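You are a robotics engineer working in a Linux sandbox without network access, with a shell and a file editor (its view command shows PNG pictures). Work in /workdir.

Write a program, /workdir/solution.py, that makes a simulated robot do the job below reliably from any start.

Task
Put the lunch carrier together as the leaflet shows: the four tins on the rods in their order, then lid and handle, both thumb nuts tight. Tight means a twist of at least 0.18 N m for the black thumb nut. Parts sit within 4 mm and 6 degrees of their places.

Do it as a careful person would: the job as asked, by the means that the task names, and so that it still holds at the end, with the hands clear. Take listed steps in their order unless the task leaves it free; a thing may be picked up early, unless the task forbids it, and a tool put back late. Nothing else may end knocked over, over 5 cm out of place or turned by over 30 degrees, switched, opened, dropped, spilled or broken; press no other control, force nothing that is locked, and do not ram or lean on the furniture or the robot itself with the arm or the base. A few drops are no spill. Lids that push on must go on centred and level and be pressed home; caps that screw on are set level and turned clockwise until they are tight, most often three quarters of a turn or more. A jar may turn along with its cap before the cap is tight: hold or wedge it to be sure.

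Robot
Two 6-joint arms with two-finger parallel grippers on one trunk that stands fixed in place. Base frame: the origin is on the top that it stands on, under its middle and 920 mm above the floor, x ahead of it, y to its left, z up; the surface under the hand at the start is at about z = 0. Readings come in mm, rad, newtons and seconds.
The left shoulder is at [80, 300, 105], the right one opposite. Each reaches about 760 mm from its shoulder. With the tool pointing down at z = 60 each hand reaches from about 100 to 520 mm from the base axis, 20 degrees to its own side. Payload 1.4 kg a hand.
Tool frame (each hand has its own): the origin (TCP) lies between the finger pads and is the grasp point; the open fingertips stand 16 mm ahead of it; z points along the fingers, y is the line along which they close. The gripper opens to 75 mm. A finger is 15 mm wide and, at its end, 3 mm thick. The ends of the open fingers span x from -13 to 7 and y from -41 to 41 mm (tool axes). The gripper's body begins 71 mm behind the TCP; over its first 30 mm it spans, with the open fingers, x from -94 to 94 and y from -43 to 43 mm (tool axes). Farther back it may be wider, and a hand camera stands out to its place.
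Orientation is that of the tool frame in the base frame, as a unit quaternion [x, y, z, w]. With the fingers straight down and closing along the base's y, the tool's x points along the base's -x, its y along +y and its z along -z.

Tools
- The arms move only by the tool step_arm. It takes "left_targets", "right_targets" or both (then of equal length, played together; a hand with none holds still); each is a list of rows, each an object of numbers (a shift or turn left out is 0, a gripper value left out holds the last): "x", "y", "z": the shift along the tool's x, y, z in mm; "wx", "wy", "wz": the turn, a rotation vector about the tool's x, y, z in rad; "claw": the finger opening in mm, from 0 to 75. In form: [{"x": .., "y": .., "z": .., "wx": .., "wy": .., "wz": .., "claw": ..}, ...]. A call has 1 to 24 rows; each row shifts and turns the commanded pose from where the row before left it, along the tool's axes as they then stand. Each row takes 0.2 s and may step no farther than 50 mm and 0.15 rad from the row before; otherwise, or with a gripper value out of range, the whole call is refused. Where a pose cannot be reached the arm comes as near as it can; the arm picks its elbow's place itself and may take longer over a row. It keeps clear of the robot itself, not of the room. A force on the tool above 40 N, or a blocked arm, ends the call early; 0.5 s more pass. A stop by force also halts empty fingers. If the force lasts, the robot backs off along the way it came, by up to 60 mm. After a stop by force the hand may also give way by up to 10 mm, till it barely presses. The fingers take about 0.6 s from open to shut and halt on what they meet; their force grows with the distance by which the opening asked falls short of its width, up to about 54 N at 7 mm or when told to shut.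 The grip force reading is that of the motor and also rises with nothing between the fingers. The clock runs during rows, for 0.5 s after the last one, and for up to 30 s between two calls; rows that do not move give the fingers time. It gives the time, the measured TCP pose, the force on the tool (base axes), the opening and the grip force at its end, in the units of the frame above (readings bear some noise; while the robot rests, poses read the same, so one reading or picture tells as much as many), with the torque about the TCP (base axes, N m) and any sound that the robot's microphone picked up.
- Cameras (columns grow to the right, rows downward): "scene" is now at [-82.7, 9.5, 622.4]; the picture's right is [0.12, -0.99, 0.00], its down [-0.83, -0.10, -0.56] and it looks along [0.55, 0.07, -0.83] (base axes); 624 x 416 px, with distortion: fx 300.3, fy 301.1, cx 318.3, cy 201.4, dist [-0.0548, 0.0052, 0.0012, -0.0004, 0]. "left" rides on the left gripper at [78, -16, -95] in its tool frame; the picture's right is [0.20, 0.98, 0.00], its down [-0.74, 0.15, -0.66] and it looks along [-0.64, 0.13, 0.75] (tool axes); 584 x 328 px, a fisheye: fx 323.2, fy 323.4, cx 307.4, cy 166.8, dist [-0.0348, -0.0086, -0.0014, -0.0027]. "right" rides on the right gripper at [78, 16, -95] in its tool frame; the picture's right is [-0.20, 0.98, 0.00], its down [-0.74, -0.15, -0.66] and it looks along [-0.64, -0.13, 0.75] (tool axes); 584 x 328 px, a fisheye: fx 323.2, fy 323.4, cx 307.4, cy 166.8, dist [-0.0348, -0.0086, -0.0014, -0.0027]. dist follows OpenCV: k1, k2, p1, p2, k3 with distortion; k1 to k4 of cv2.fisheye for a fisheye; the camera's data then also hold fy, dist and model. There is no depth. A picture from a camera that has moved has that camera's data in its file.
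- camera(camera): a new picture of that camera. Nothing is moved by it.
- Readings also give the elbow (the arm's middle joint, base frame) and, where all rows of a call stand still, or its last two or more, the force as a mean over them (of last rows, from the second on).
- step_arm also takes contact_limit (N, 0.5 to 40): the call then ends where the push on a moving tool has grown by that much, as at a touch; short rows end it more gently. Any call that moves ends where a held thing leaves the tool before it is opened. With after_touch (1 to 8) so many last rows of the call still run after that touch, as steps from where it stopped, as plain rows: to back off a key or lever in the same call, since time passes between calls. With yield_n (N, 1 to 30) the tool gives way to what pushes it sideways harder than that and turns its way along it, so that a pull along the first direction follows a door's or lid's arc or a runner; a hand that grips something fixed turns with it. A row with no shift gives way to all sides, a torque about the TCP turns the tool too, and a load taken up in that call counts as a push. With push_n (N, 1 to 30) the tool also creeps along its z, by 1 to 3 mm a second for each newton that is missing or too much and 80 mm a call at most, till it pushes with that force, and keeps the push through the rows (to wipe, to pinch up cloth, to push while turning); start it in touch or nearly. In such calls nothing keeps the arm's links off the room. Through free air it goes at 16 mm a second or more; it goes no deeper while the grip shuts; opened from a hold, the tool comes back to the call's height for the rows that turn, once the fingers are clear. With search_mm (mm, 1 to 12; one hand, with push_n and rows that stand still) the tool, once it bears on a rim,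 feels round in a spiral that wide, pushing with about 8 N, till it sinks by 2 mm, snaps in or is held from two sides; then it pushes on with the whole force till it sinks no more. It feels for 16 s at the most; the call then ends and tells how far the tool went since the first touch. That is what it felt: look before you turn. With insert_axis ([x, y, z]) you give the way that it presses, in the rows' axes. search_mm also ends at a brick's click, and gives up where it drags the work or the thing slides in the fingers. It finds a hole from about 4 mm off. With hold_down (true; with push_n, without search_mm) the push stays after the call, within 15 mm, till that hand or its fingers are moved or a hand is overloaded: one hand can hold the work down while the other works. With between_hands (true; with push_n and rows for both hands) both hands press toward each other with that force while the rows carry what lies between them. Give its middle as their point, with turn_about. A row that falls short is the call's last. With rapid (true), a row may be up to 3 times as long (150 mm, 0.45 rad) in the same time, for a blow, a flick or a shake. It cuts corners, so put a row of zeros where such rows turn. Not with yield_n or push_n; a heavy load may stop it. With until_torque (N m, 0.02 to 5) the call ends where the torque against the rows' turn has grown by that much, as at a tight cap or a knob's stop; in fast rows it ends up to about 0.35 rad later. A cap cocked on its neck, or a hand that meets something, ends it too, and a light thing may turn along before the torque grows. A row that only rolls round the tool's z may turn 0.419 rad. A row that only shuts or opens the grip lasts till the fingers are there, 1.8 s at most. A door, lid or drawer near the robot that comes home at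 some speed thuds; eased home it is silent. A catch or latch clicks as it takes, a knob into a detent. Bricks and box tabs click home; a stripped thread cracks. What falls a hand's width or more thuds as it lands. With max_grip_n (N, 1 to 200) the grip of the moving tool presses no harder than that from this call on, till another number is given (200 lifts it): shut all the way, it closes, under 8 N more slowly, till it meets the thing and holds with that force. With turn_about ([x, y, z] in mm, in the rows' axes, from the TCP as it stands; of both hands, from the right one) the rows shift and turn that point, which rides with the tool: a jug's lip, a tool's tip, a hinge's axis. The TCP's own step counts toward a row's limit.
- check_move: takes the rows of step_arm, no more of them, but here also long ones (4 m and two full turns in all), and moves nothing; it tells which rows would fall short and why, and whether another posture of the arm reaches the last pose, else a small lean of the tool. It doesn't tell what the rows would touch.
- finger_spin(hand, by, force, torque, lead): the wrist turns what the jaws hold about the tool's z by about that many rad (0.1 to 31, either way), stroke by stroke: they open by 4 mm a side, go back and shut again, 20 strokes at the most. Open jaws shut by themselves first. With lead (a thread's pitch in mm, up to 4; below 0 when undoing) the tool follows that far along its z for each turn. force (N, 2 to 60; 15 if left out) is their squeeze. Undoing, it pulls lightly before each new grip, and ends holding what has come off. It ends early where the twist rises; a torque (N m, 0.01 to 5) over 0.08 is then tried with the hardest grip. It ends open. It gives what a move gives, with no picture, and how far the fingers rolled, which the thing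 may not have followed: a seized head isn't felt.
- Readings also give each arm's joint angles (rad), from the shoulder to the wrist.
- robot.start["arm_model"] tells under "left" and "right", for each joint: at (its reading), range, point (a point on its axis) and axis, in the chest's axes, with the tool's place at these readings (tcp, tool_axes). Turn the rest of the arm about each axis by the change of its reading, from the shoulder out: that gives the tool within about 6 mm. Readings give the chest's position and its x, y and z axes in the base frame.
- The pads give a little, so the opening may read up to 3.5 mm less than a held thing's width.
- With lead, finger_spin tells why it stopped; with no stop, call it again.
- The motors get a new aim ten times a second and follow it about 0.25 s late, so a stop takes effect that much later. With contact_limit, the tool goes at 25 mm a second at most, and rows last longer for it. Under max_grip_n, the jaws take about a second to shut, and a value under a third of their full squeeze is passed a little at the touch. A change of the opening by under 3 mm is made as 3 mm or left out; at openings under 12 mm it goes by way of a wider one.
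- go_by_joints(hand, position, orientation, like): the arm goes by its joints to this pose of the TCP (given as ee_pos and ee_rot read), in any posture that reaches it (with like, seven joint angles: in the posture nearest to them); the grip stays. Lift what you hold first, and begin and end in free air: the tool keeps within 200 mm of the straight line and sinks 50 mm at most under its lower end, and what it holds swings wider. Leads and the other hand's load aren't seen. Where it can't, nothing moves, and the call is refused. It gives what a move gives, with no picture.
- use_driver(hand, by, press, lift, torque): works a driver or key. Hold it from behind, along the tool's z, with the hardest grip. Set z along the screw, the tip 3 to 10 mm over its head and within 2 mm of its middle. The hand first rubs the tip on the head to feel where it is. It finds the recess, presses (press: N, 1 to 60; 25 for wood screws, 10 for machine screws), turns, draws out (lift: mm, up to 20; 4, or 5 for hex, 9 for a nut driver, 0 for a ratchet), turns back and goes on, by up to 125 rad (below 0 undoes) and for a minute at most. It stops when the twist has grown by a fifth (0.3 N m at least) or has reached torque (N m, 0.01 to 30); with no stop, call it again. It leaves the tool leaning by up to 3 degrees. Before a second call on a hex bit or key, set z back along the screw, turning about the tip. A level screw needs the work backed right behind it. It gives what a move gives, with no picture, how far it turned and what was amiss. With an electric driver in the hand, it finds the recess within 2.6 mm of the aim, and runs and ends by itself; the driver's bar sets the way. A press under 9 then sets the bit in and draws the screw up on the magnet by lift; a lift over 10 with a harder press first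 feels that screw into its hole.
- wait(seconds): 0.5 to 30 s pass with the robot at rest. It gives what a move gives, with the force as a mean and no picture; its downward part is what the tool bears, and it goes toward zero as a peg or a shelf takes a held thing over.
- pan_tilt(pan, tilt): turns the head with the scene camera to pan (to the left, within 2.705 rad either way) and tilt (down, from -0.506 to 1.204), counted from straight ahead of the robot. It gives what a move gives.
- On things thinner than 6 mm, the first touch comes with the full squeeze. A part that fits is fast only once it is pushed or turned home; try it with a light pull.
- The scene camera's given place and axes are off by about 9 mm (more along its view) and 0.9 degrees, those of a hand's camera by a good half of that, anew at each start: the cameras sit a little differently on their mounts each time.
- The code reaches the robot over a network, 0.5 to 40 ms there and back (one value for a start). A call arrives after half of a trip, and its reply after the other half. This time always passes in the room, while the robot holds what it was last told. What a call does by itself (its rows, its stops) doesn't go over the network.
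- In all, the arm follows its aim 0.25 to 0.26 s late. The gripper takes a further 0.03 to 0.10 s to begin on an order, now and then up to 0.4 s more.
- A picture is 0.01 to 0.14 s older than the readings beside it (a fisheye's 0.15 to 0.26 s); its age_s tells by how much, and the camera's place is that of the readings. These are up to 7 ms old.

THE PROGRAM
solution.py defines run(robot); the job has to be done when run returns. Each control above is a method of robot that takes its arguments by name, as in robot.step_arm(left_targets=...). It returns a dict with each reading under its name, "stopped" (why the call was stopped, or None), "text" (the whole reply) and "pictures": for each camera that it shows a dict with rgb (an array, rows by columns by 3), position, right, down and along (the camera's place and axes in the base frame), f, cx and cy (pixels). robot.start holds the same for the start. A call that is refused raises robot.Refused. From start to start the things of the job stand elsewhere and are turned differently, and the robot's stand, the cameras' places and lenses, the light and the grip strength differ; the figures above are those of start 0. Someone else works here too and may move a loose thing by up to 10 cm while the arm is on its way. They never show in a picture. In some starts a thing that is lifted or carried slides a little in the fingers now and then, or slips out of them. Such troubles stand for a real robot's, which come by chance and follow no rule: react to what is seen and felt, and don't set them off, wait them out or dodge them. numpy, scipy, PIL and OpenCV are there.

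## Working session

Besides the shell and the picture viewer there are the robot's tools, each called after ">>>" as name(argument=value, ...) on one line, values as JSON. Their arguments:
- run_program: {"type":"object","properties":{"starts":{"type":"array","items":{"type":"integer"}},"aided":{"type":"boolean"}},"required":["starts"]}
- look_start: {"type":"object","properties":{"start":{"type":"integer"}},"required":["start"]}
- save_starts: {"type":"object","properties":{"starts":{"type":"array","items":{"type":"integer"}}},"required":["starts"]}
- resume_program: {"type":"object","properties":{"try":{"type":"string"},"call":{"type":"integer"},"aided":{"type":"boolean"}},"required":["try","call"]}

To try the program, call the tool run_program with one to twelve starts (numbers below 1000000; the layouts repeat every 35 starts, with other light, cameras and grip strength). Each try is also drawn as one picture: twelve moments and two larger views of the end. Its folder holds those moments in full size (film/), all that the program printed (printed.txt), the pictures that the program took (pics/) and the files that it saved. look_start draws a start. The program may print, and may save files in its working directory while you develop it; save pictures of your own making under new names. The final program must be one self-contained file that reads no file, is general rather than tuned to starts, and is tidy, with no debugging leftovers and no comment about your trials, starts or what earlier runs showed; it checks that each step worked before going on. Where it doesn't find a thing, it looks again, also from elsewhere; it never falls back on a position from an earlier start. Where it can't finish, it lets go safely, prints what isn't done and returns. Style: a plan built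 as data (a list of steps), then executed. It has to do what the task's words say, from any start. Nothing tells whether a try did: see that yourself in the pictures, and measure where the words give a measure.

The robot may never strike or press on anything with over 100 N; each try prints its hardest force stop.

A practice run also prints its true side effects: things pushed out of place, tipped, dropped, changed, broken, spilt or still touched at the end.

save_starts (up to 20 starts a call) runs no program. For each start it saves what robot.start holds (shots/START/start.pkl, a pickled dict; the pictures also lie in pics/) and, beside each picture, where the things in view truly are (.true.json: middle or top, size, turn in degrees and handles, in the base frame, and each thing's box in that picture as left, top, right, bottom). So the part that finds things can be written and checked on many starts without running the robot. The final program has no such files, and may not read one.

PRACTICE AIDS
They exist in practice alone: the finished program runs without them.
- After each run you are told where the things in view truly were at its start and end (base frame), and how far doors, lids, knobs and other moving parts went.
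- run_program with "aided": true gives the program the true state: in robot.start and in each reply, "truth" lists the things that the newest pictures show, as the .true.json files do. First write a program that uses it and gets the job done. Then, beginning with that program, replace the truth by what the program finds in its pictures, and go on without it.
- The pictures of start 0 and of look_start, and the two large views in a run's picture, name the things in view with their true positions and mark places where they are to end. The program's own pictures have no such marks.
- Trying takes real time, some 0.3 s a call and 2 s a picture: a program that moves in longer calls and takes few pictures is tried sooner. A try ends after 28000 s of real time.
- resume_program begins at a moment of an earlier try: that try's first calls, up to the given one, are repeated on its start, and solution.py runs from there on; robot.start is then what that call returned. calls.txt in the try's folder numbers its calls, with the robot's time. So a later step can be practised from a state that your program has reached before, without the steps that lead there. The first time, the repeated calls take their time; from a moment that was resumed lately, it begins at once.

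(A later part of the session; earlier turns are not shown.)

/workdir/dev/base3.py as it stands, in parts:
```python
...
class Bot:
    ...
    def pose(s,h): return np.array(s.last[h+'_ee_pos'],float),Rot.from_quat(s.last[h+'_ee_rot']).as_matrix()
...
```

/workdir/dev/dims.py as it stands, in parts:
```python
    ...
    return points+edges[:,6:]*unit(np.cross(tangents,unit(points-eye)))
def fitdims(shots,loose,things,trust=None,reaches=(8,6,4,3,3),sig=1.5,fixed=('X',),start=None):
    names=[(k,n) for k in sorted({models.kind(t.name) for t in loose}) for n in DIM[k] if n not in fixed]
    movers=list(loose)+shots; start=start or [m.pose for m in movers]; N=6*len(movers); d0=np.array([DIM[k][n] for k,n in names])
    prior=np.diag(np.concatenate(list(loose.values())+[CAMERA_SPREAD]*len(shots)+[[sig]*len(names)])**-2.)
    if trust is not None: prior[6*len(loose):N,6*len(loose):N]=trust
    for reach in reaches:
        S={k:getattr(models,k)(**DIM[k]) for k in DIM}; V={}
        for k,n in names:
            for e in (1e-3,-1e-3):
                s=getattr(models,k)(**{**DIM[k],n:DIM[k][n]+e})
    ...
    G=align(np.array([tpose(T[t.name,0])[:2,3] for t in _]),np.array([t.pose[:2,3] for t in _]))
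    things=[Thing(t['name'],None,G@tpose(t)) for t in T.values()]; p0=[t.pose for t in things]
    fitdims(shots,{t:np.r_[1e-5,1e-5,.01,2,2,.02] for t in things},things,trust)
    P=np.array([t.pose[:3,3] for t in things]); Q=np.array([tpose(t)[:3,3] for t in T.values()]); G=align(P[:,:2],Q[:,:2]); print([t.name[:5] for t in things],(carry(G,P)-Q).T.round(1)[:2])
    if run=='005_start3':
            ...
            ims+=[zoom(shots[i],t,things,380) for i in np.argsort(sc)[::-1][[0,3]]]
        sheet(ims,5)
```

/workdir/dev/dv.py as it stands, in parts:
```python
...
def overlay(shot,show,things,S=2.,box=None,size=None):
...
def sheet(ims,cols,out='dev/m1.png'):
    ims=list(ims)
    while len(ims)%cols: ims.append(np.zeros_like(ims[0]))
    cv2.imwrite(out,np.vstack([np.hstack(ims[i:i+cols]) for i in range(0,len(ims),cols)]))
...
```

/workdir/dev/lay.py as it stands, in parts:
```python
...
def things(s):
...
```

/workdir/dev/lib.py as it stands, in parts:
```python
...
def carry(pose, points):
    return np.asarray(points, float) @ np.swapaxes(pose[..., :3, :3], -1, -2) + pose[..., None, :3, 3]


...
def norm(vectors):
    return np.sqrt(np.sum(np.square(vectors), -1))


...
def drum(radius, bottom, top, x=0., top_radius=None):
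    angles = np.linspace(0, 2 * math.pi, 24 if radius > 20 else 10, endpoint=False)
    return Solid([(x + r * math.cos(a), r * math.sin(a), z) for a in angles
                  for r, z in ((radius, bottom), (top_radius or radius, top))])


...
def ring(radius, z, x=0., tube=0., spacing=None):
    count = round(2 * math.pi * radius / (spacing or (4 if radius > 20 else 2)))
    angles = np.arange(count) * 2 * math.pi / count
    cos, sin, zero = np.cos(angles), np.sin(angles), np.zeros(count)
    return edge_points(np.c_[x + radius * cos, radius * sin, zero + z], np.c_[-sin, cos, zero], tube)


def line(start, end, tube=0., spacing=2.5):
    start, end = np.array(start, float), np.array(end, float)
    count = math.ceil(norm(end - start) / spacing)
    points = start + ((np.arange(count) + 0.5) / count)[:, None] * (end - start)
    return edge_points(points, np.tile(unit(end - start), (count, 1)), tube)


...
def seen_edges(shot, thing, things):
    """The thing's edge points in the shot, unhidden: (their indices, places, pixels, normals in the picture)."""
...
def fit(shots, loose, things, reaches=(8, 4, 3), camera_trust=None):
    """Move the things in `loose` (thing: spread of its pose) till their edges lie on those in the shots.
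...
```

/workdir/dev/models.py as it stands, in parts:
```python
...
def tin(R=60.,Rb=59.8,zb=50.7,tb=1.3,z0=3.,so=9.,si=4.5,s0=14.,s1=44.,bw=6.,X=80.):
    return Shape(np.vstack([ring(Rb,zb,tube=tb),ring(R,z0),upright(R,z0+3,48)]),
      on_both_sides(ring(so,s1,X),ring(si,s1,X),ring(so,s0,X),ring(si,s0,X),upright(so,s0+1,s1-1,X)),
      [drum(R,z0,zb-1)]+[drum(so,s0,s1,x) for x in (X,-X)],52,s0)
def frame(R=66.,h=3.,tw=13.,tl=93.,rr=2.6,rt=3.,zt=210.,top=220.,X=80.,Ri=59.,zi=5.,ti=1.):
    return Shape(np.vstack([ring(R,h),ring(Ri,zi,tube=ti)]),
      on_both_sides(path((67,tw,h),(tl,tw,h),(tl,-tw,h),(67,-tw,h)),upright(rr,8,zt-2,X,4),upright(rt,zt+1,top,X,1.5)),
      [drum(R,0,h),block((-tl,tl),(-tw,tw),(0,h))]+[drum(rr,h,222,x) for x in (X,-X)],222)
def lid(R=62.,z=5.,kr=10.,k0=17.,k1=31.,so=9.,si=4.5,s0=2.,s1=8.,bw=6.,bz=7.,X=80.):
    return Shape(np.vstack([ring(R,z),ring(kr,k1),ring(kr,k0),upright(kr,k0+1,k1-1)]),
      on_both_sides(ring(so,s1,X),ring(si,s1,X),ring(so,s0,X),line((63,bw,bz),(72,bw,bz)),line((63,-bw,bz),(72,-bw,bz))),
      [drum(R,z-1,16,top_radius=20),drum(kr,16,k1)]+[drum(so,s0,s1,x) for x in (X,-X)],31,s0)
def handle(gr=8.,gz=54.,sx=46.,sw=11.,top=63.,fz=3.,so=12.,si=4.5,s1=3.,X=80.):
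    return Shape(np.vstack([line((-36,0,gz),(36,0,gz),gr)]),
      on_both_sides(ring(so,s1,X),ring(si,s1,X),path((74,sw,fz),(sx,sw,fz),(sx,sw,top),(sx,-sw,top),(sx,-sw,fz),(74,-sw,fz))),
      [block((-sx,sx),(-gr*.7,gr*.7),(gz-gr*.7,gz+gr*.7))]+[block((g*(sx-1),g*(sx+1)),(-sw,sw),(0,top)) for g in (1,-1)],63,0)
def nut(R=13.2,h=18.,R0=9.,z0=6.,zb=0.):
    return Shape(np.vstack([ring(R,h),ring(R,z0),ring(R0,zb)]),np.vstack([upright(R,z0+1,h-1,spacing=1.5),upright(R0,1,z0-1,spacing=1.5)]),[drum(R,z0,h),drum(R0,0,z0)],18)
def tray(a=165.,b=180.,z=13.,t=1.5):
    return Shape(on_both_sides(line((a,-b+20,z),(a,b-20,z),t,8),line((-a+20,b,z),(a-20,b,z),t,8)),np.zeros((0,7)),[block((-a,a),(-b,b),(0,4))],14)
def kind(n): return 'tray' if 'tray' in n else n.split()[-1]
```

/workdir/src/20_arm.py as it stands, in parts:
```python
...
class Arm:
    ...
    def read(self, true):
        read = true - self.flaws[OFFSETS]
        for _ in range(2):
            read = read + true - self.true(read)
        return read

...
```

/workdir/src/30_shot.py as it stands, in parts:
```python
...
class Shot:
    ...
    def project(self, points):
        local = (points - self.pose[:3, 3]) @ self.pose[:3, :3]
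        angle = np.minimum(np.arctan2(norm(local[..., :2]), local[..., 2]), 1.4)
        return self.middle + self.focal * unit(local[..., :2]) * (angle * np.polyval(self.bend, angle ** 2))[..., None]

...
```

View /workdir/dev/m1.png

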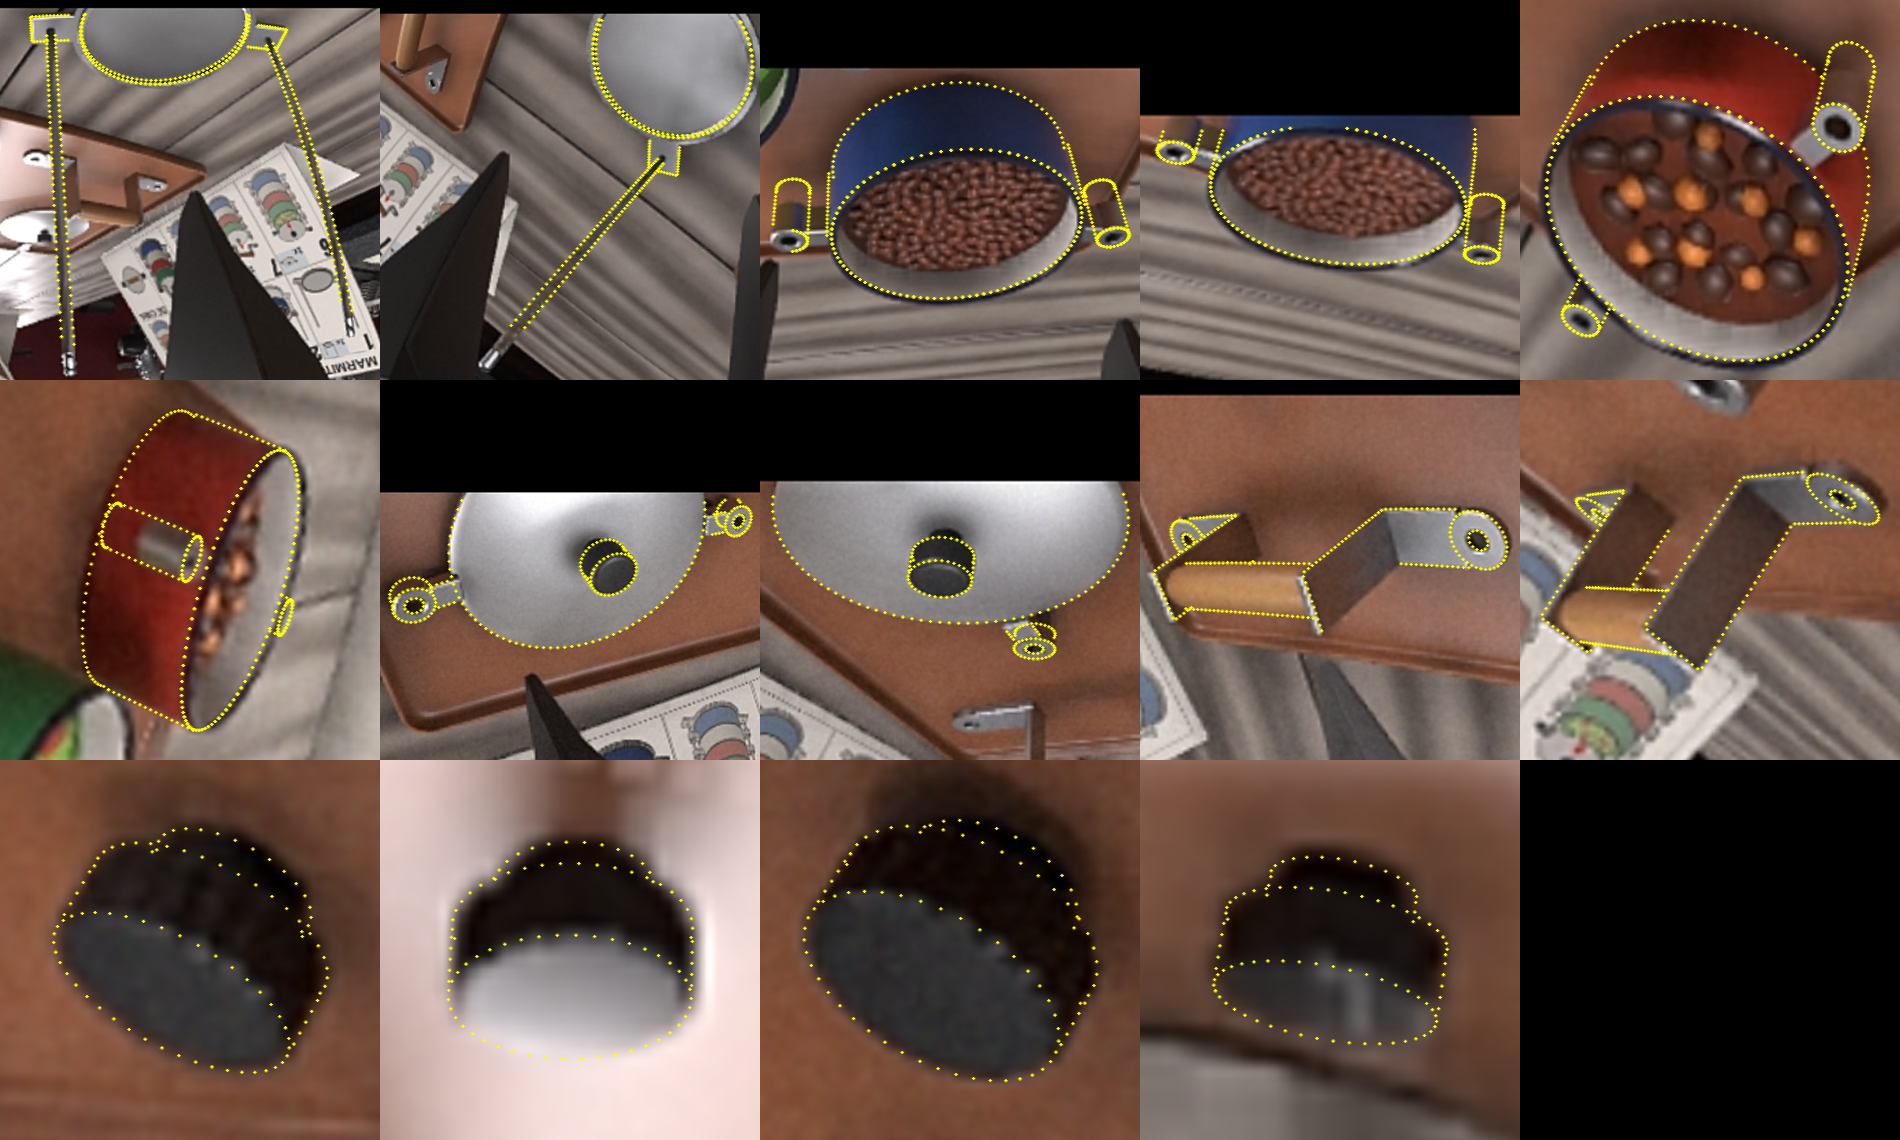

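```bash
cd /workdir; python3 - <<'E'
import re
p='/workdir/dev/models.py'; s=open(p).read()
s=re.sub(r'def tin\(.*\):','def tin(R=60.,Rb=59.8,zb=50.7,tb=1.3,z0=6.,so=8.8,si=4.,s0=12.,s1=49.5,bw=6.,X=80.):',s)
s=re.sub(r'def frame\(.*\):','def frame(R=66.,h=6.,tw=13.,tl=93.,rr=2.8,rt=3.,zt=210.,top=220.,X=80.,Ri=59.8,zi=9.4,ti=0.):',s)
s=re.sub(r'def lid\(.*\):','def lid(R=62.,z=9.5,kr=10.5,k0=21.5,k1=31.,so=8.8,si=4.,s0=4.,s1=15.,bw=6.,bz=14.,X=80.):',s)
s=re.sub(r'def handle\(.*\):','def handle(gr=9.7,gz=53.,sx=40.,sw=12.,top=63.,fz=6.,so=11.8,si=4.,s1=7.,X=80.):',s)
s=re.sub(r'def nut\(.*\):','def nut(R=13.5,h=18.,R0=9.,z0=8.5,zb=0.):',s)
s=re.sub(r'def tray\(.*\):','def tray(a=164.,b=178.5,z=14.,t=0.):',s)
s=s.replace("line((-36,0,gz),(36,0,gz),gr)","line((-30,0,gz),(30,0,gz),gr)").replace("ring(rr,","ring(rr,").replace("[drum(rr,h,222,x)","[drum(2.8,h,222,x)")
open(p,'w').write(s)
p='/workdir/dev/dims.py'; s=open(p).read()
s=s.replace("fixed=('X',)","fixed=('X','tb','ti','t','k1','top','nut.h','frame.R')").replace("if n not in fixed]","if n not in fixed and k+'.'+n not in fixed]").replace("reaches=(8,6,4,3,3)","reaches=(4,3,2,2)")
s=s.replace("p0=[t.pose for t in things]","p0=[t.pose for t in things]\n    for t in things: t.shape=getattr(models,models.kind(t.name))()\n    st=[m.pose for m in things+shots]; fit(shots,{t:np.r_[1e-5,1e-5,.01,2,2,.02] for t in things},things,(8,5,3),trust)").replace("things,trust)","things,trust,start=st)")
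s=s.replace("        sheet(ims,5)","""        t=things[0]
        for i in np.argsort([-len(seen_edges(s,t,things)[0])/norm(s.pose[:3,3]-t.pose[:3,3]) for s in shots])[:40]:
            for g in (80,-80):
                P=carry(t.pose,[[g,0,222]]); uv=shots[i].project(P)[0]; d=norm(P[0]-shots[i].pose[:3,3])
                if 20<uv[0]<560 and 20<uv[1]<200 and d<220 and len(ims)<20:
                    im=overlay(shots[i],[t],things,box=(*uv,20*323/d),size=380); cv2.drawMarker(im,(190,190),(0,0,255),0,10); ims.append(im)
        sheet(ims,5)""")
open(p,'w').write(s)
E
python3 dev/dims.py
```

```text
   frame h=6.75 tw=12.77 tl=93.08 rr=2.85 rt=2.93 zt=210.00? Ri=59.82 zi=9.37
   handle gr=9.82 gz=53.35 sx=40.22 sw=11.98 fz=6.17 so=11.74 si=3.97 s1=7.14
   lid R=62.01 z=9.45 kr=10.60 k0=21.55 so=8.91 si=3.91 s0=7.23 s1=14.85 bw=5.94 bz=13.86
   nut R=13.55 R0=8.39 z0=8.84 zb=1.91
   tin R=60.42 Rb=59.59 zb=51.98 z0=6.84 so=8.64 si=4.25 s0=12.73? s1=49.36 bw=6.00?
   tray a=163.71 b=178.30 z=14.95
['lunch', 'blue ', 'white', 'red s', 'green', 'lunch', 'carry', 'black', 'black', 'carri', 'food '] [[ 0.6 -0.3  0.2 -0.5  0.   0.4 -0.4  0.1 -0.2 -0.4  0.5]
 [ 0.2  0.2 -1.   1.2  0.6 -0.9 -0.8 -0.9 -0.5  0.5  1.4]]
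   frame h=6.89 tw=13.48 tl=92.55 rr=2.82 rt=2.71 zt=210.00? Ri=59.89 zi=9.75
   handle gr=9.75 gz=53.29 sx=39.49 sw=12.25 fz=6.41 so=11.89 si=4.08 s1=7.32
   lid R=62.00 z=9.59 kr=10.58 k0=21.55 so=8.73 si=4.14 s0=7.14 s1=15.18 bw=5.85 bz=14.35
   nut R=13.49 R0=8.45 z0=8.73 zb=2.00
   tin R=60.31 Rb=59.85 zb=51.65 z0=6.68 so=8.78 si=4.05 s0=15.61 s1=49.47 bw=6.00?
   tray a=163.69 b=178.70 z=15.12
['lunch', 'blue ', 'white', 'red s', 'green', 'lunch', 'carry', 'black', 'black', 'carri', 'food '] [[ 0.4 -0.1 -0.3  0.1  0.6  0.4 -0.1 -0.1  0.1 -0.6 -0.4]
 [-0.3  1.  -0.6  1.1  0.8 -0.8 -0.5 -1.  -1.1  0.4  0.9]]
   frame h=6.74 tw=13.06 tl=93.11 rr=2.77 rt=2.93 zt=210.00? Ri=59.65 zi=9.24
   handle gr=9.80 gz=53.29 sx=39.78 sw=12.11 fz=6.37 so=11.89 si=3.74 s1=7.24
   lid R=61.96 z=9.38 kr=10.26 k0=21.60? so=8.89 si=3.88 s0=6.78 s1=14.81 bw=5.95 bz=13.82
   nut R=13.45 R0=8.56? z0=8.92 zb=2.02?
   tin R=60.45 Rb=59.62 zb=51.75 z0=6.76 so=8.69 si=4.06 s0=15.40? s1=49.35 bw=6.00?
   tray a=163.92 b=178.37 z=14.10
['lunch', 'blue ', 'white', 'red s', 'green', 'lunch', 'carry', 'black', 'black', 'carri', 'food '] [[ 0.3 -0.2 -0.1 -0.4  0.1 -0.1 -0.1  0.5  0.4 -0.4 -0. ]
 [-0.   0.2  0.   0.6  0.6 -0.8 -0.7 -0.1 -0.7 -0.9  1.7]]
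```

View /workdir/dev/m1.png

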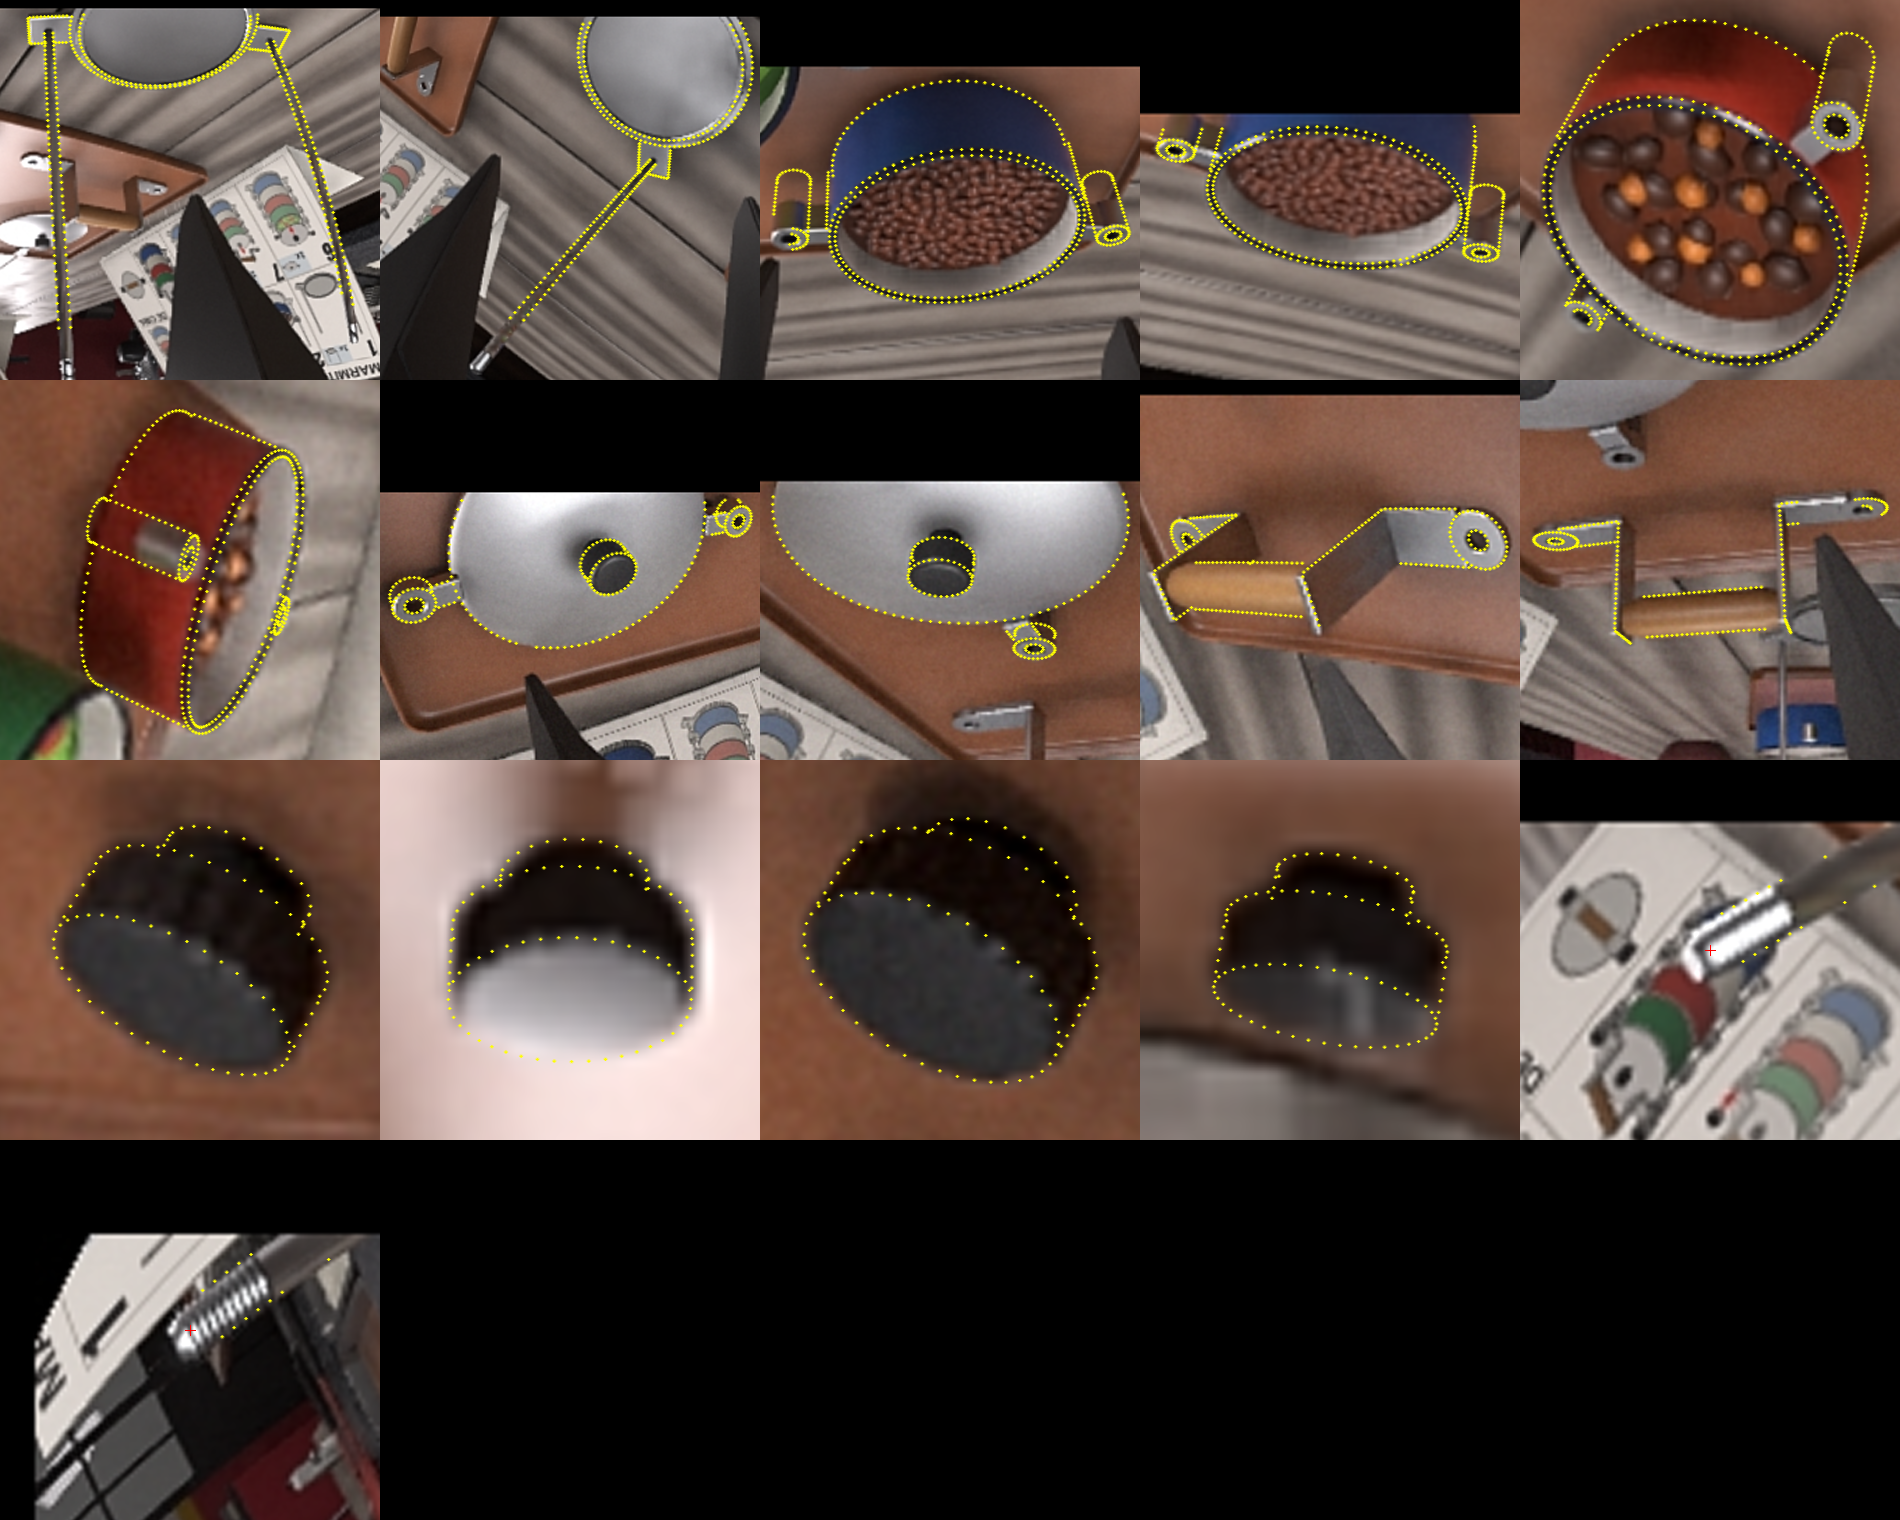

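```bash
cd /workdir && ls . src dev runs && cat src/10_geom.py src/20_arm.py
```

```text
.:
dev
pics
runs
shots
solution.py
src
start0

dev:
base0.py
base1.py
base2.py
base3.py
build.py
crop.py
dims.py
dv.py
fitmodel.py
flaws_005_start3.pkl
flaws_005_start42.pkl
flaws_005_start5.pkl
fm2.py
fm3.py
geo0.py
kin.py
kin0.py
lay.py
leaf.png
lib.py
m1.png
m2.png
m3.png
models.py
mont.py
overview.py
par.py
sfm.py
sfm_005_start3_left.pkl
sfm_005_start3_right.pkl
sfm_005_start42_left.pkl
sfm_005_start42_right.pkl
sfm_005_start5_left.pkl
sfm_005_start5_right.pkl
shape0.py
sheet.py
sheet0.png
sheet1.png
sheet2.png
sheet3.png
steps.py
t1.py
t2.py
t3.py
t4.py
t5.py
t6.py
truecams.pkl

runs:
002_start1
004_start0
005_start3
005_start42
005_start5
006_start23
007_start3
008_start3

src:
10_geom.py
20_arm.py
30_shot.py
40_shapes.py
50_fit.py
import math
from dataclasses import dataclass, field

import cv2
import numpy as np
import scipy.sparse
from scipy.spatial import ConvexHull
from scipy.spatial.transform import Rotation

DEG = math.pi / 180
X, Y, Z = 0, 1, 2


class Trouble(Exception):
    """A step did not work out."""


# ---------------------------------------------------------------- poses (4 x 4, mm; leading axes allowed)

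def turn(axis, angle):
    angle = np.asarray(angle, float)
    pose = np.tile(np.eye(4), angle.shape + (1, 1))
    i, j = (axis + 1) % 3, (axis + 2) % 3
    pose[..., i, i] = pose[..., j, j] = np.cos(angle)
    pose[..., j, i] = np.sin(angle)
    pose[..., i, j] = -np.sin(angle)
    return pose


def shift(x=0., y=0., z=0.):
    offset = np.stack(np.broadcast_arrays(x, y, z), -1)
    pose = np.tile(np.eye(4), offset.shape[:-1] + (1, 1))
    pose[..., :3, 3] = offset
    return pose


def pose_of(position, rotation):
    pose = np.eye(4)
    pose[:3, :3], pose[:3, 3] = rotation, position
    return pose


def standing(x, y, z, yaw):
    return shift(x, y, z) @ turn(Z, yaw)


def leaning(azimuth, tilt):
    """The tool pointing down, its fingertips leaning by tilt towards azimuth, closing horizontally."""
    return turn(Z, azimuth) @ turn(Y, math.pi - np.asarray(tilt))


def yaw_of(pose):
    return math.atan2(pose[1, 0], pose[0, 0])


def tilt_of(pose):
    return math.acos(min(1., pose[2, 2]))


def levelled(pose):
    return standing(*pose[:3, 3], yaw_of(pose))


def inverse(pose):
    return np.linalg.inv(pose)


def carry(pose, points):
    return np.asarray(points, float) @ np.swapaxes(pose[..., :3, :3], -1, -2) + pose[..., None, :3, 3]


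def nudged(pose, step):
    """The pose turned about its own origin by step[:3] and shifted by step[3:], in base axes."""
    return pose_of(pose[:3, 3] + step[3:], Rotation.from_rotvec(step[:3]).as_matrix() @ pose[:3, :3])


def step_between(a, b):
    return np.r_[Rotation.from_matrix(b[:3, :3] @ a[:3, :3].T).as_rotvec(), b[:3, 3] - a[:3, 3]]


def norm(vectors):
    return np.sqrt(np.sum(np.square(vectors), -1))


def unit(vectors):
    return vectors / np.maximum(norm(vectors), 1e-9)[..., None]


def dot(a, b):
    return np.sum(a * b, -1)


def wrapped(angle, period=2 * math.pi):
    return (angle + period / 2) % period - period / 2


def combinations(*values):
    return [grid.ravel() for grid in np.meshgrid(*values, indexing="ij")]


# ---------------------------------------------------------------- the arms

UPPER_ARM, FOREARM, WRIST_LINK = 264., (245., 0., 60.), 73.9
WRIST_TO_TCP = np.array([44., 0., 166.4])
JOINT_LOW = np.array([-2.5, -1.536, 0.42, -1.536, -1.535, -2.059])
JOINT_HIGH = np.array([2.5, 2.059, 3.054, 1.536, 1.535, 2.059])
JOINT_AXES = np.array([[0, 0, 1], [0, 1, 0], [0, 1, 0], [0, 1, 0], [-1, 0, 0], [0, 0, 1]], float)
LINK_MASSES = np.array([0., 1.2, 1.0, 0.45, 0.4, 0.7])
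LINK_MIDDLES = np.array([[0, 0, 0], [0, 0, 132], [122, 0, 30], [0, 0, 37], [0, 0, 10], [4, 0, 76]], float)
JOINT_PLAY = np.array([0., 0.1, 0.1, 0.12, 0.12, 0.15]) * DEG
# An arm's flaws: joint offsets, joint compliances (per N m), errors of the camera's mount and of the arm's own mount.
OFFSETS, COMPLIANCES, CAMERA_MOUNT, ARM_MOUNT = [slice(at, at + 6) for at in range(0, 24, 6)]
FLAW_MEAN = np.r_[np.zeros(6), np.array([0, .045, .07, .28, .52, .5]) * DEG, np.zeros(12)]
FLAW_SPREAD = np.r_[np.array([.7, .7, .7, 3, 3, 3, .001, .02, .03, .1, .2, .25, .5, .5, .5]) * DEG, 4, 4, 4,
                    np.array([.7, .7, .001]) * DEG, 10, 4, 3]
JOINT_SCATTER = np.array([.11, .05, .06, .08, .09, .1]) * DEG


class Arm:
    """Kinematics of one arm. `read` angles are the motors' own; `true` angles include offsets and sag."""

    def __init__(self, name):
        self.name = name
        self.side = 1 if name == "right" else -1
        self.base = shift(60, -300 * self.side, 105)
        axes = np.array([[-.203 * self.side, -.7387, -.6428], [.9791, -.153 * self.side, -.133 * self.side],
                         [0, -.6564, .7545]])
        self.mount = pose_of([78, 16 * self.side, -95], Rotation.from_matrix(axes).as_matrix())
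        self.flaws = FLAW_MEAN.copy()

    def shoulder(self):
        return nudged(self.base, self.flaws[ARM_MOUNT])

    def links(self, angles):
        """The frames of the six links, each with its origin on its joint's axis."""
        q = np.moveaxis(np.asarray(angles), -1, 0)
        chain = [self.shoulder() @ turn(Z, q[0])]
        for link in (shift(20) @ turn(Y, q[1]), shift(z=UPPER_ARM) @ turn(Y, q[2] - math.pi / 2),
                     shift(*FOREARM) @ turn(Y, q[3] + math.pi / 2), shift(z=WRIST_LINK) @ turn(X, -q[4]),
                     turn(Z, q[5])):
            chain.append(chain[-1] @ link)
        return np.stack(chain, -3)

    def tool(self, angles):
        return self.links(angles)[..., 5, :, :] @ shift(*WRIST_TO_TCP)

    def solve(self, tool):
        """Joint angles for a pose of the tool; NaN where it is too far."""
        tool = inverse(self.shoulder()) @ tool
        tool_x, tool_z = tool[..., :3, 0], tool[..., :3, 2]
        wrist = tool[..., :3, 3] - tool[..., :3, :3] @ WRIST_TO_TCP
        azimuth = np.arctan2(wrist[..., 1], wrist[..., 0])
        plane = turn(Z, azimuth)[..., :3, :]
        outward, across, up = plane[..., 0], plane[..., 1], plane[..., 2]
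        sideways = np.arcsin(np.clip(dot(tool_z, across), -1, 1))
        pitch = np.arctan2(dot(tool_z, outward), -tool_z[..., 2])
        out = dot(wrist, outward) - WRIST_LINK * np.sin(pitch) - 20
        high = wrist[..., 2] + WRIST_LINK * np.cos(pitch)
        span, forearm = np.hypot(out, high), norm(np.array(FOREARM))
        with np.errstate(invalid="ignore"):
            shoulder = np.arctan2(out, high) - np.arccos(
                (UPPER_ARM ** 2 + span ** 2 - forearm ** 2) / (2 * UPPER_ARM * span))
            elbow = math.pi + math.atan2(FOREARM[2], FOREARM[0]) - np.arccos(
                (UPPER_ARM ** 2 + forearm ** 2 - span ** 2) / (2 * UPPER_ARM * forearm))
        unrolled = -outward * np.cos(pitch)[..., None] - up * np.sin(pitch)[..., None]
        roll = np.arctan2(dot(tool_x, np.cross(tool_z, unrolled)), dot(tool_x, unrolled))
        return np.stack([azimuth, shoulder, elbow, math.pi - pitch - shoulder - elbow, sideways, roll], -1)

    def axes(self, angles):
        links = self.links(angles)
        return links, links[..., :3, 3], (links[..., :3, :3] @ JOINT_AXES[:, :, None])[..., 0]

    def jacobian(self, angles, point):
        """How a point that rides on the tool turns and shifts with each joint."""
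        _, origins, axes = self.axes(angles)
        return np.vstack([axes.T, np.cross(axes, point - origins).T])

    def gravity(self, angles):
        """The torque of the arm's weight on each joint, N m."""
        links, origins, axes = self.axes(angles)
        middles = origins + (links[..., :3, :3] @ LINK_MIDDLES[:, :, None])[..., 0]
        moments = np.flip(np.cumsum(np.flip(middles * LINK_MASSES[:, None], -2), -2), -2)
        moments -= origins * np.cumsum(LINK_MASSES[::-1])[::-1, None]
        return 9.81e-3 * dot(np.cross(moments, [0, 0, -1]), axes)

    def true(self, read):
        torque = self.gravity(read + self.flaws[OFFSETS])
        play = JOINT_PLAY * np.tanh(torque / [.3, .3, .3, .05, .05, .05])
        return read + self.flaws[OFFSETS] + self.flaws[COMPLIANCES] * torque + play

    def read(self, true):
        read = true - self.flaws[OFFSETS]
        for _ in range(2):
            read = read + true - self.true(read)
        return read

    def room(self, true):
        """How far the nearest joint limit is, rad; negative if the pose can't be reached."""
        read = true - self.flaws[OFFSETS]
        return np.nan_to_num(np.minimum(read - JOINT_LOW, JOINT_HIGH - read).min(-1), nan=-1.)

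    def camera_on_tool(self):
        return nudged(self.mount, self.flaws[CAMERA_MOUNT])

    def reading(self, reply):
        """The read angles from a reply, averaged over its two accounts of them."""
        q = np.delete(reply[self.name + "_joint angles"], 2)
        q = np.r_[self.side * q[0], q[1:4], self.side * (math.pi / 2 - q[4]), self.side * q[5]]
        told = pose_of(reply[self.name + "_ee_pos"], Rotation.from_quat(reply[self.name + "_ee_rot"]).as_matrix())
        told = self.shoulder() @ inverse(self.base) @ told
        both = self.solve(nudged(self.tool(q), step_between(self.tool(q), told) * [.5, .5, .5, .7, .7, .7]))
        return both if np.abs(both - q).max() < 0.02 else q
```

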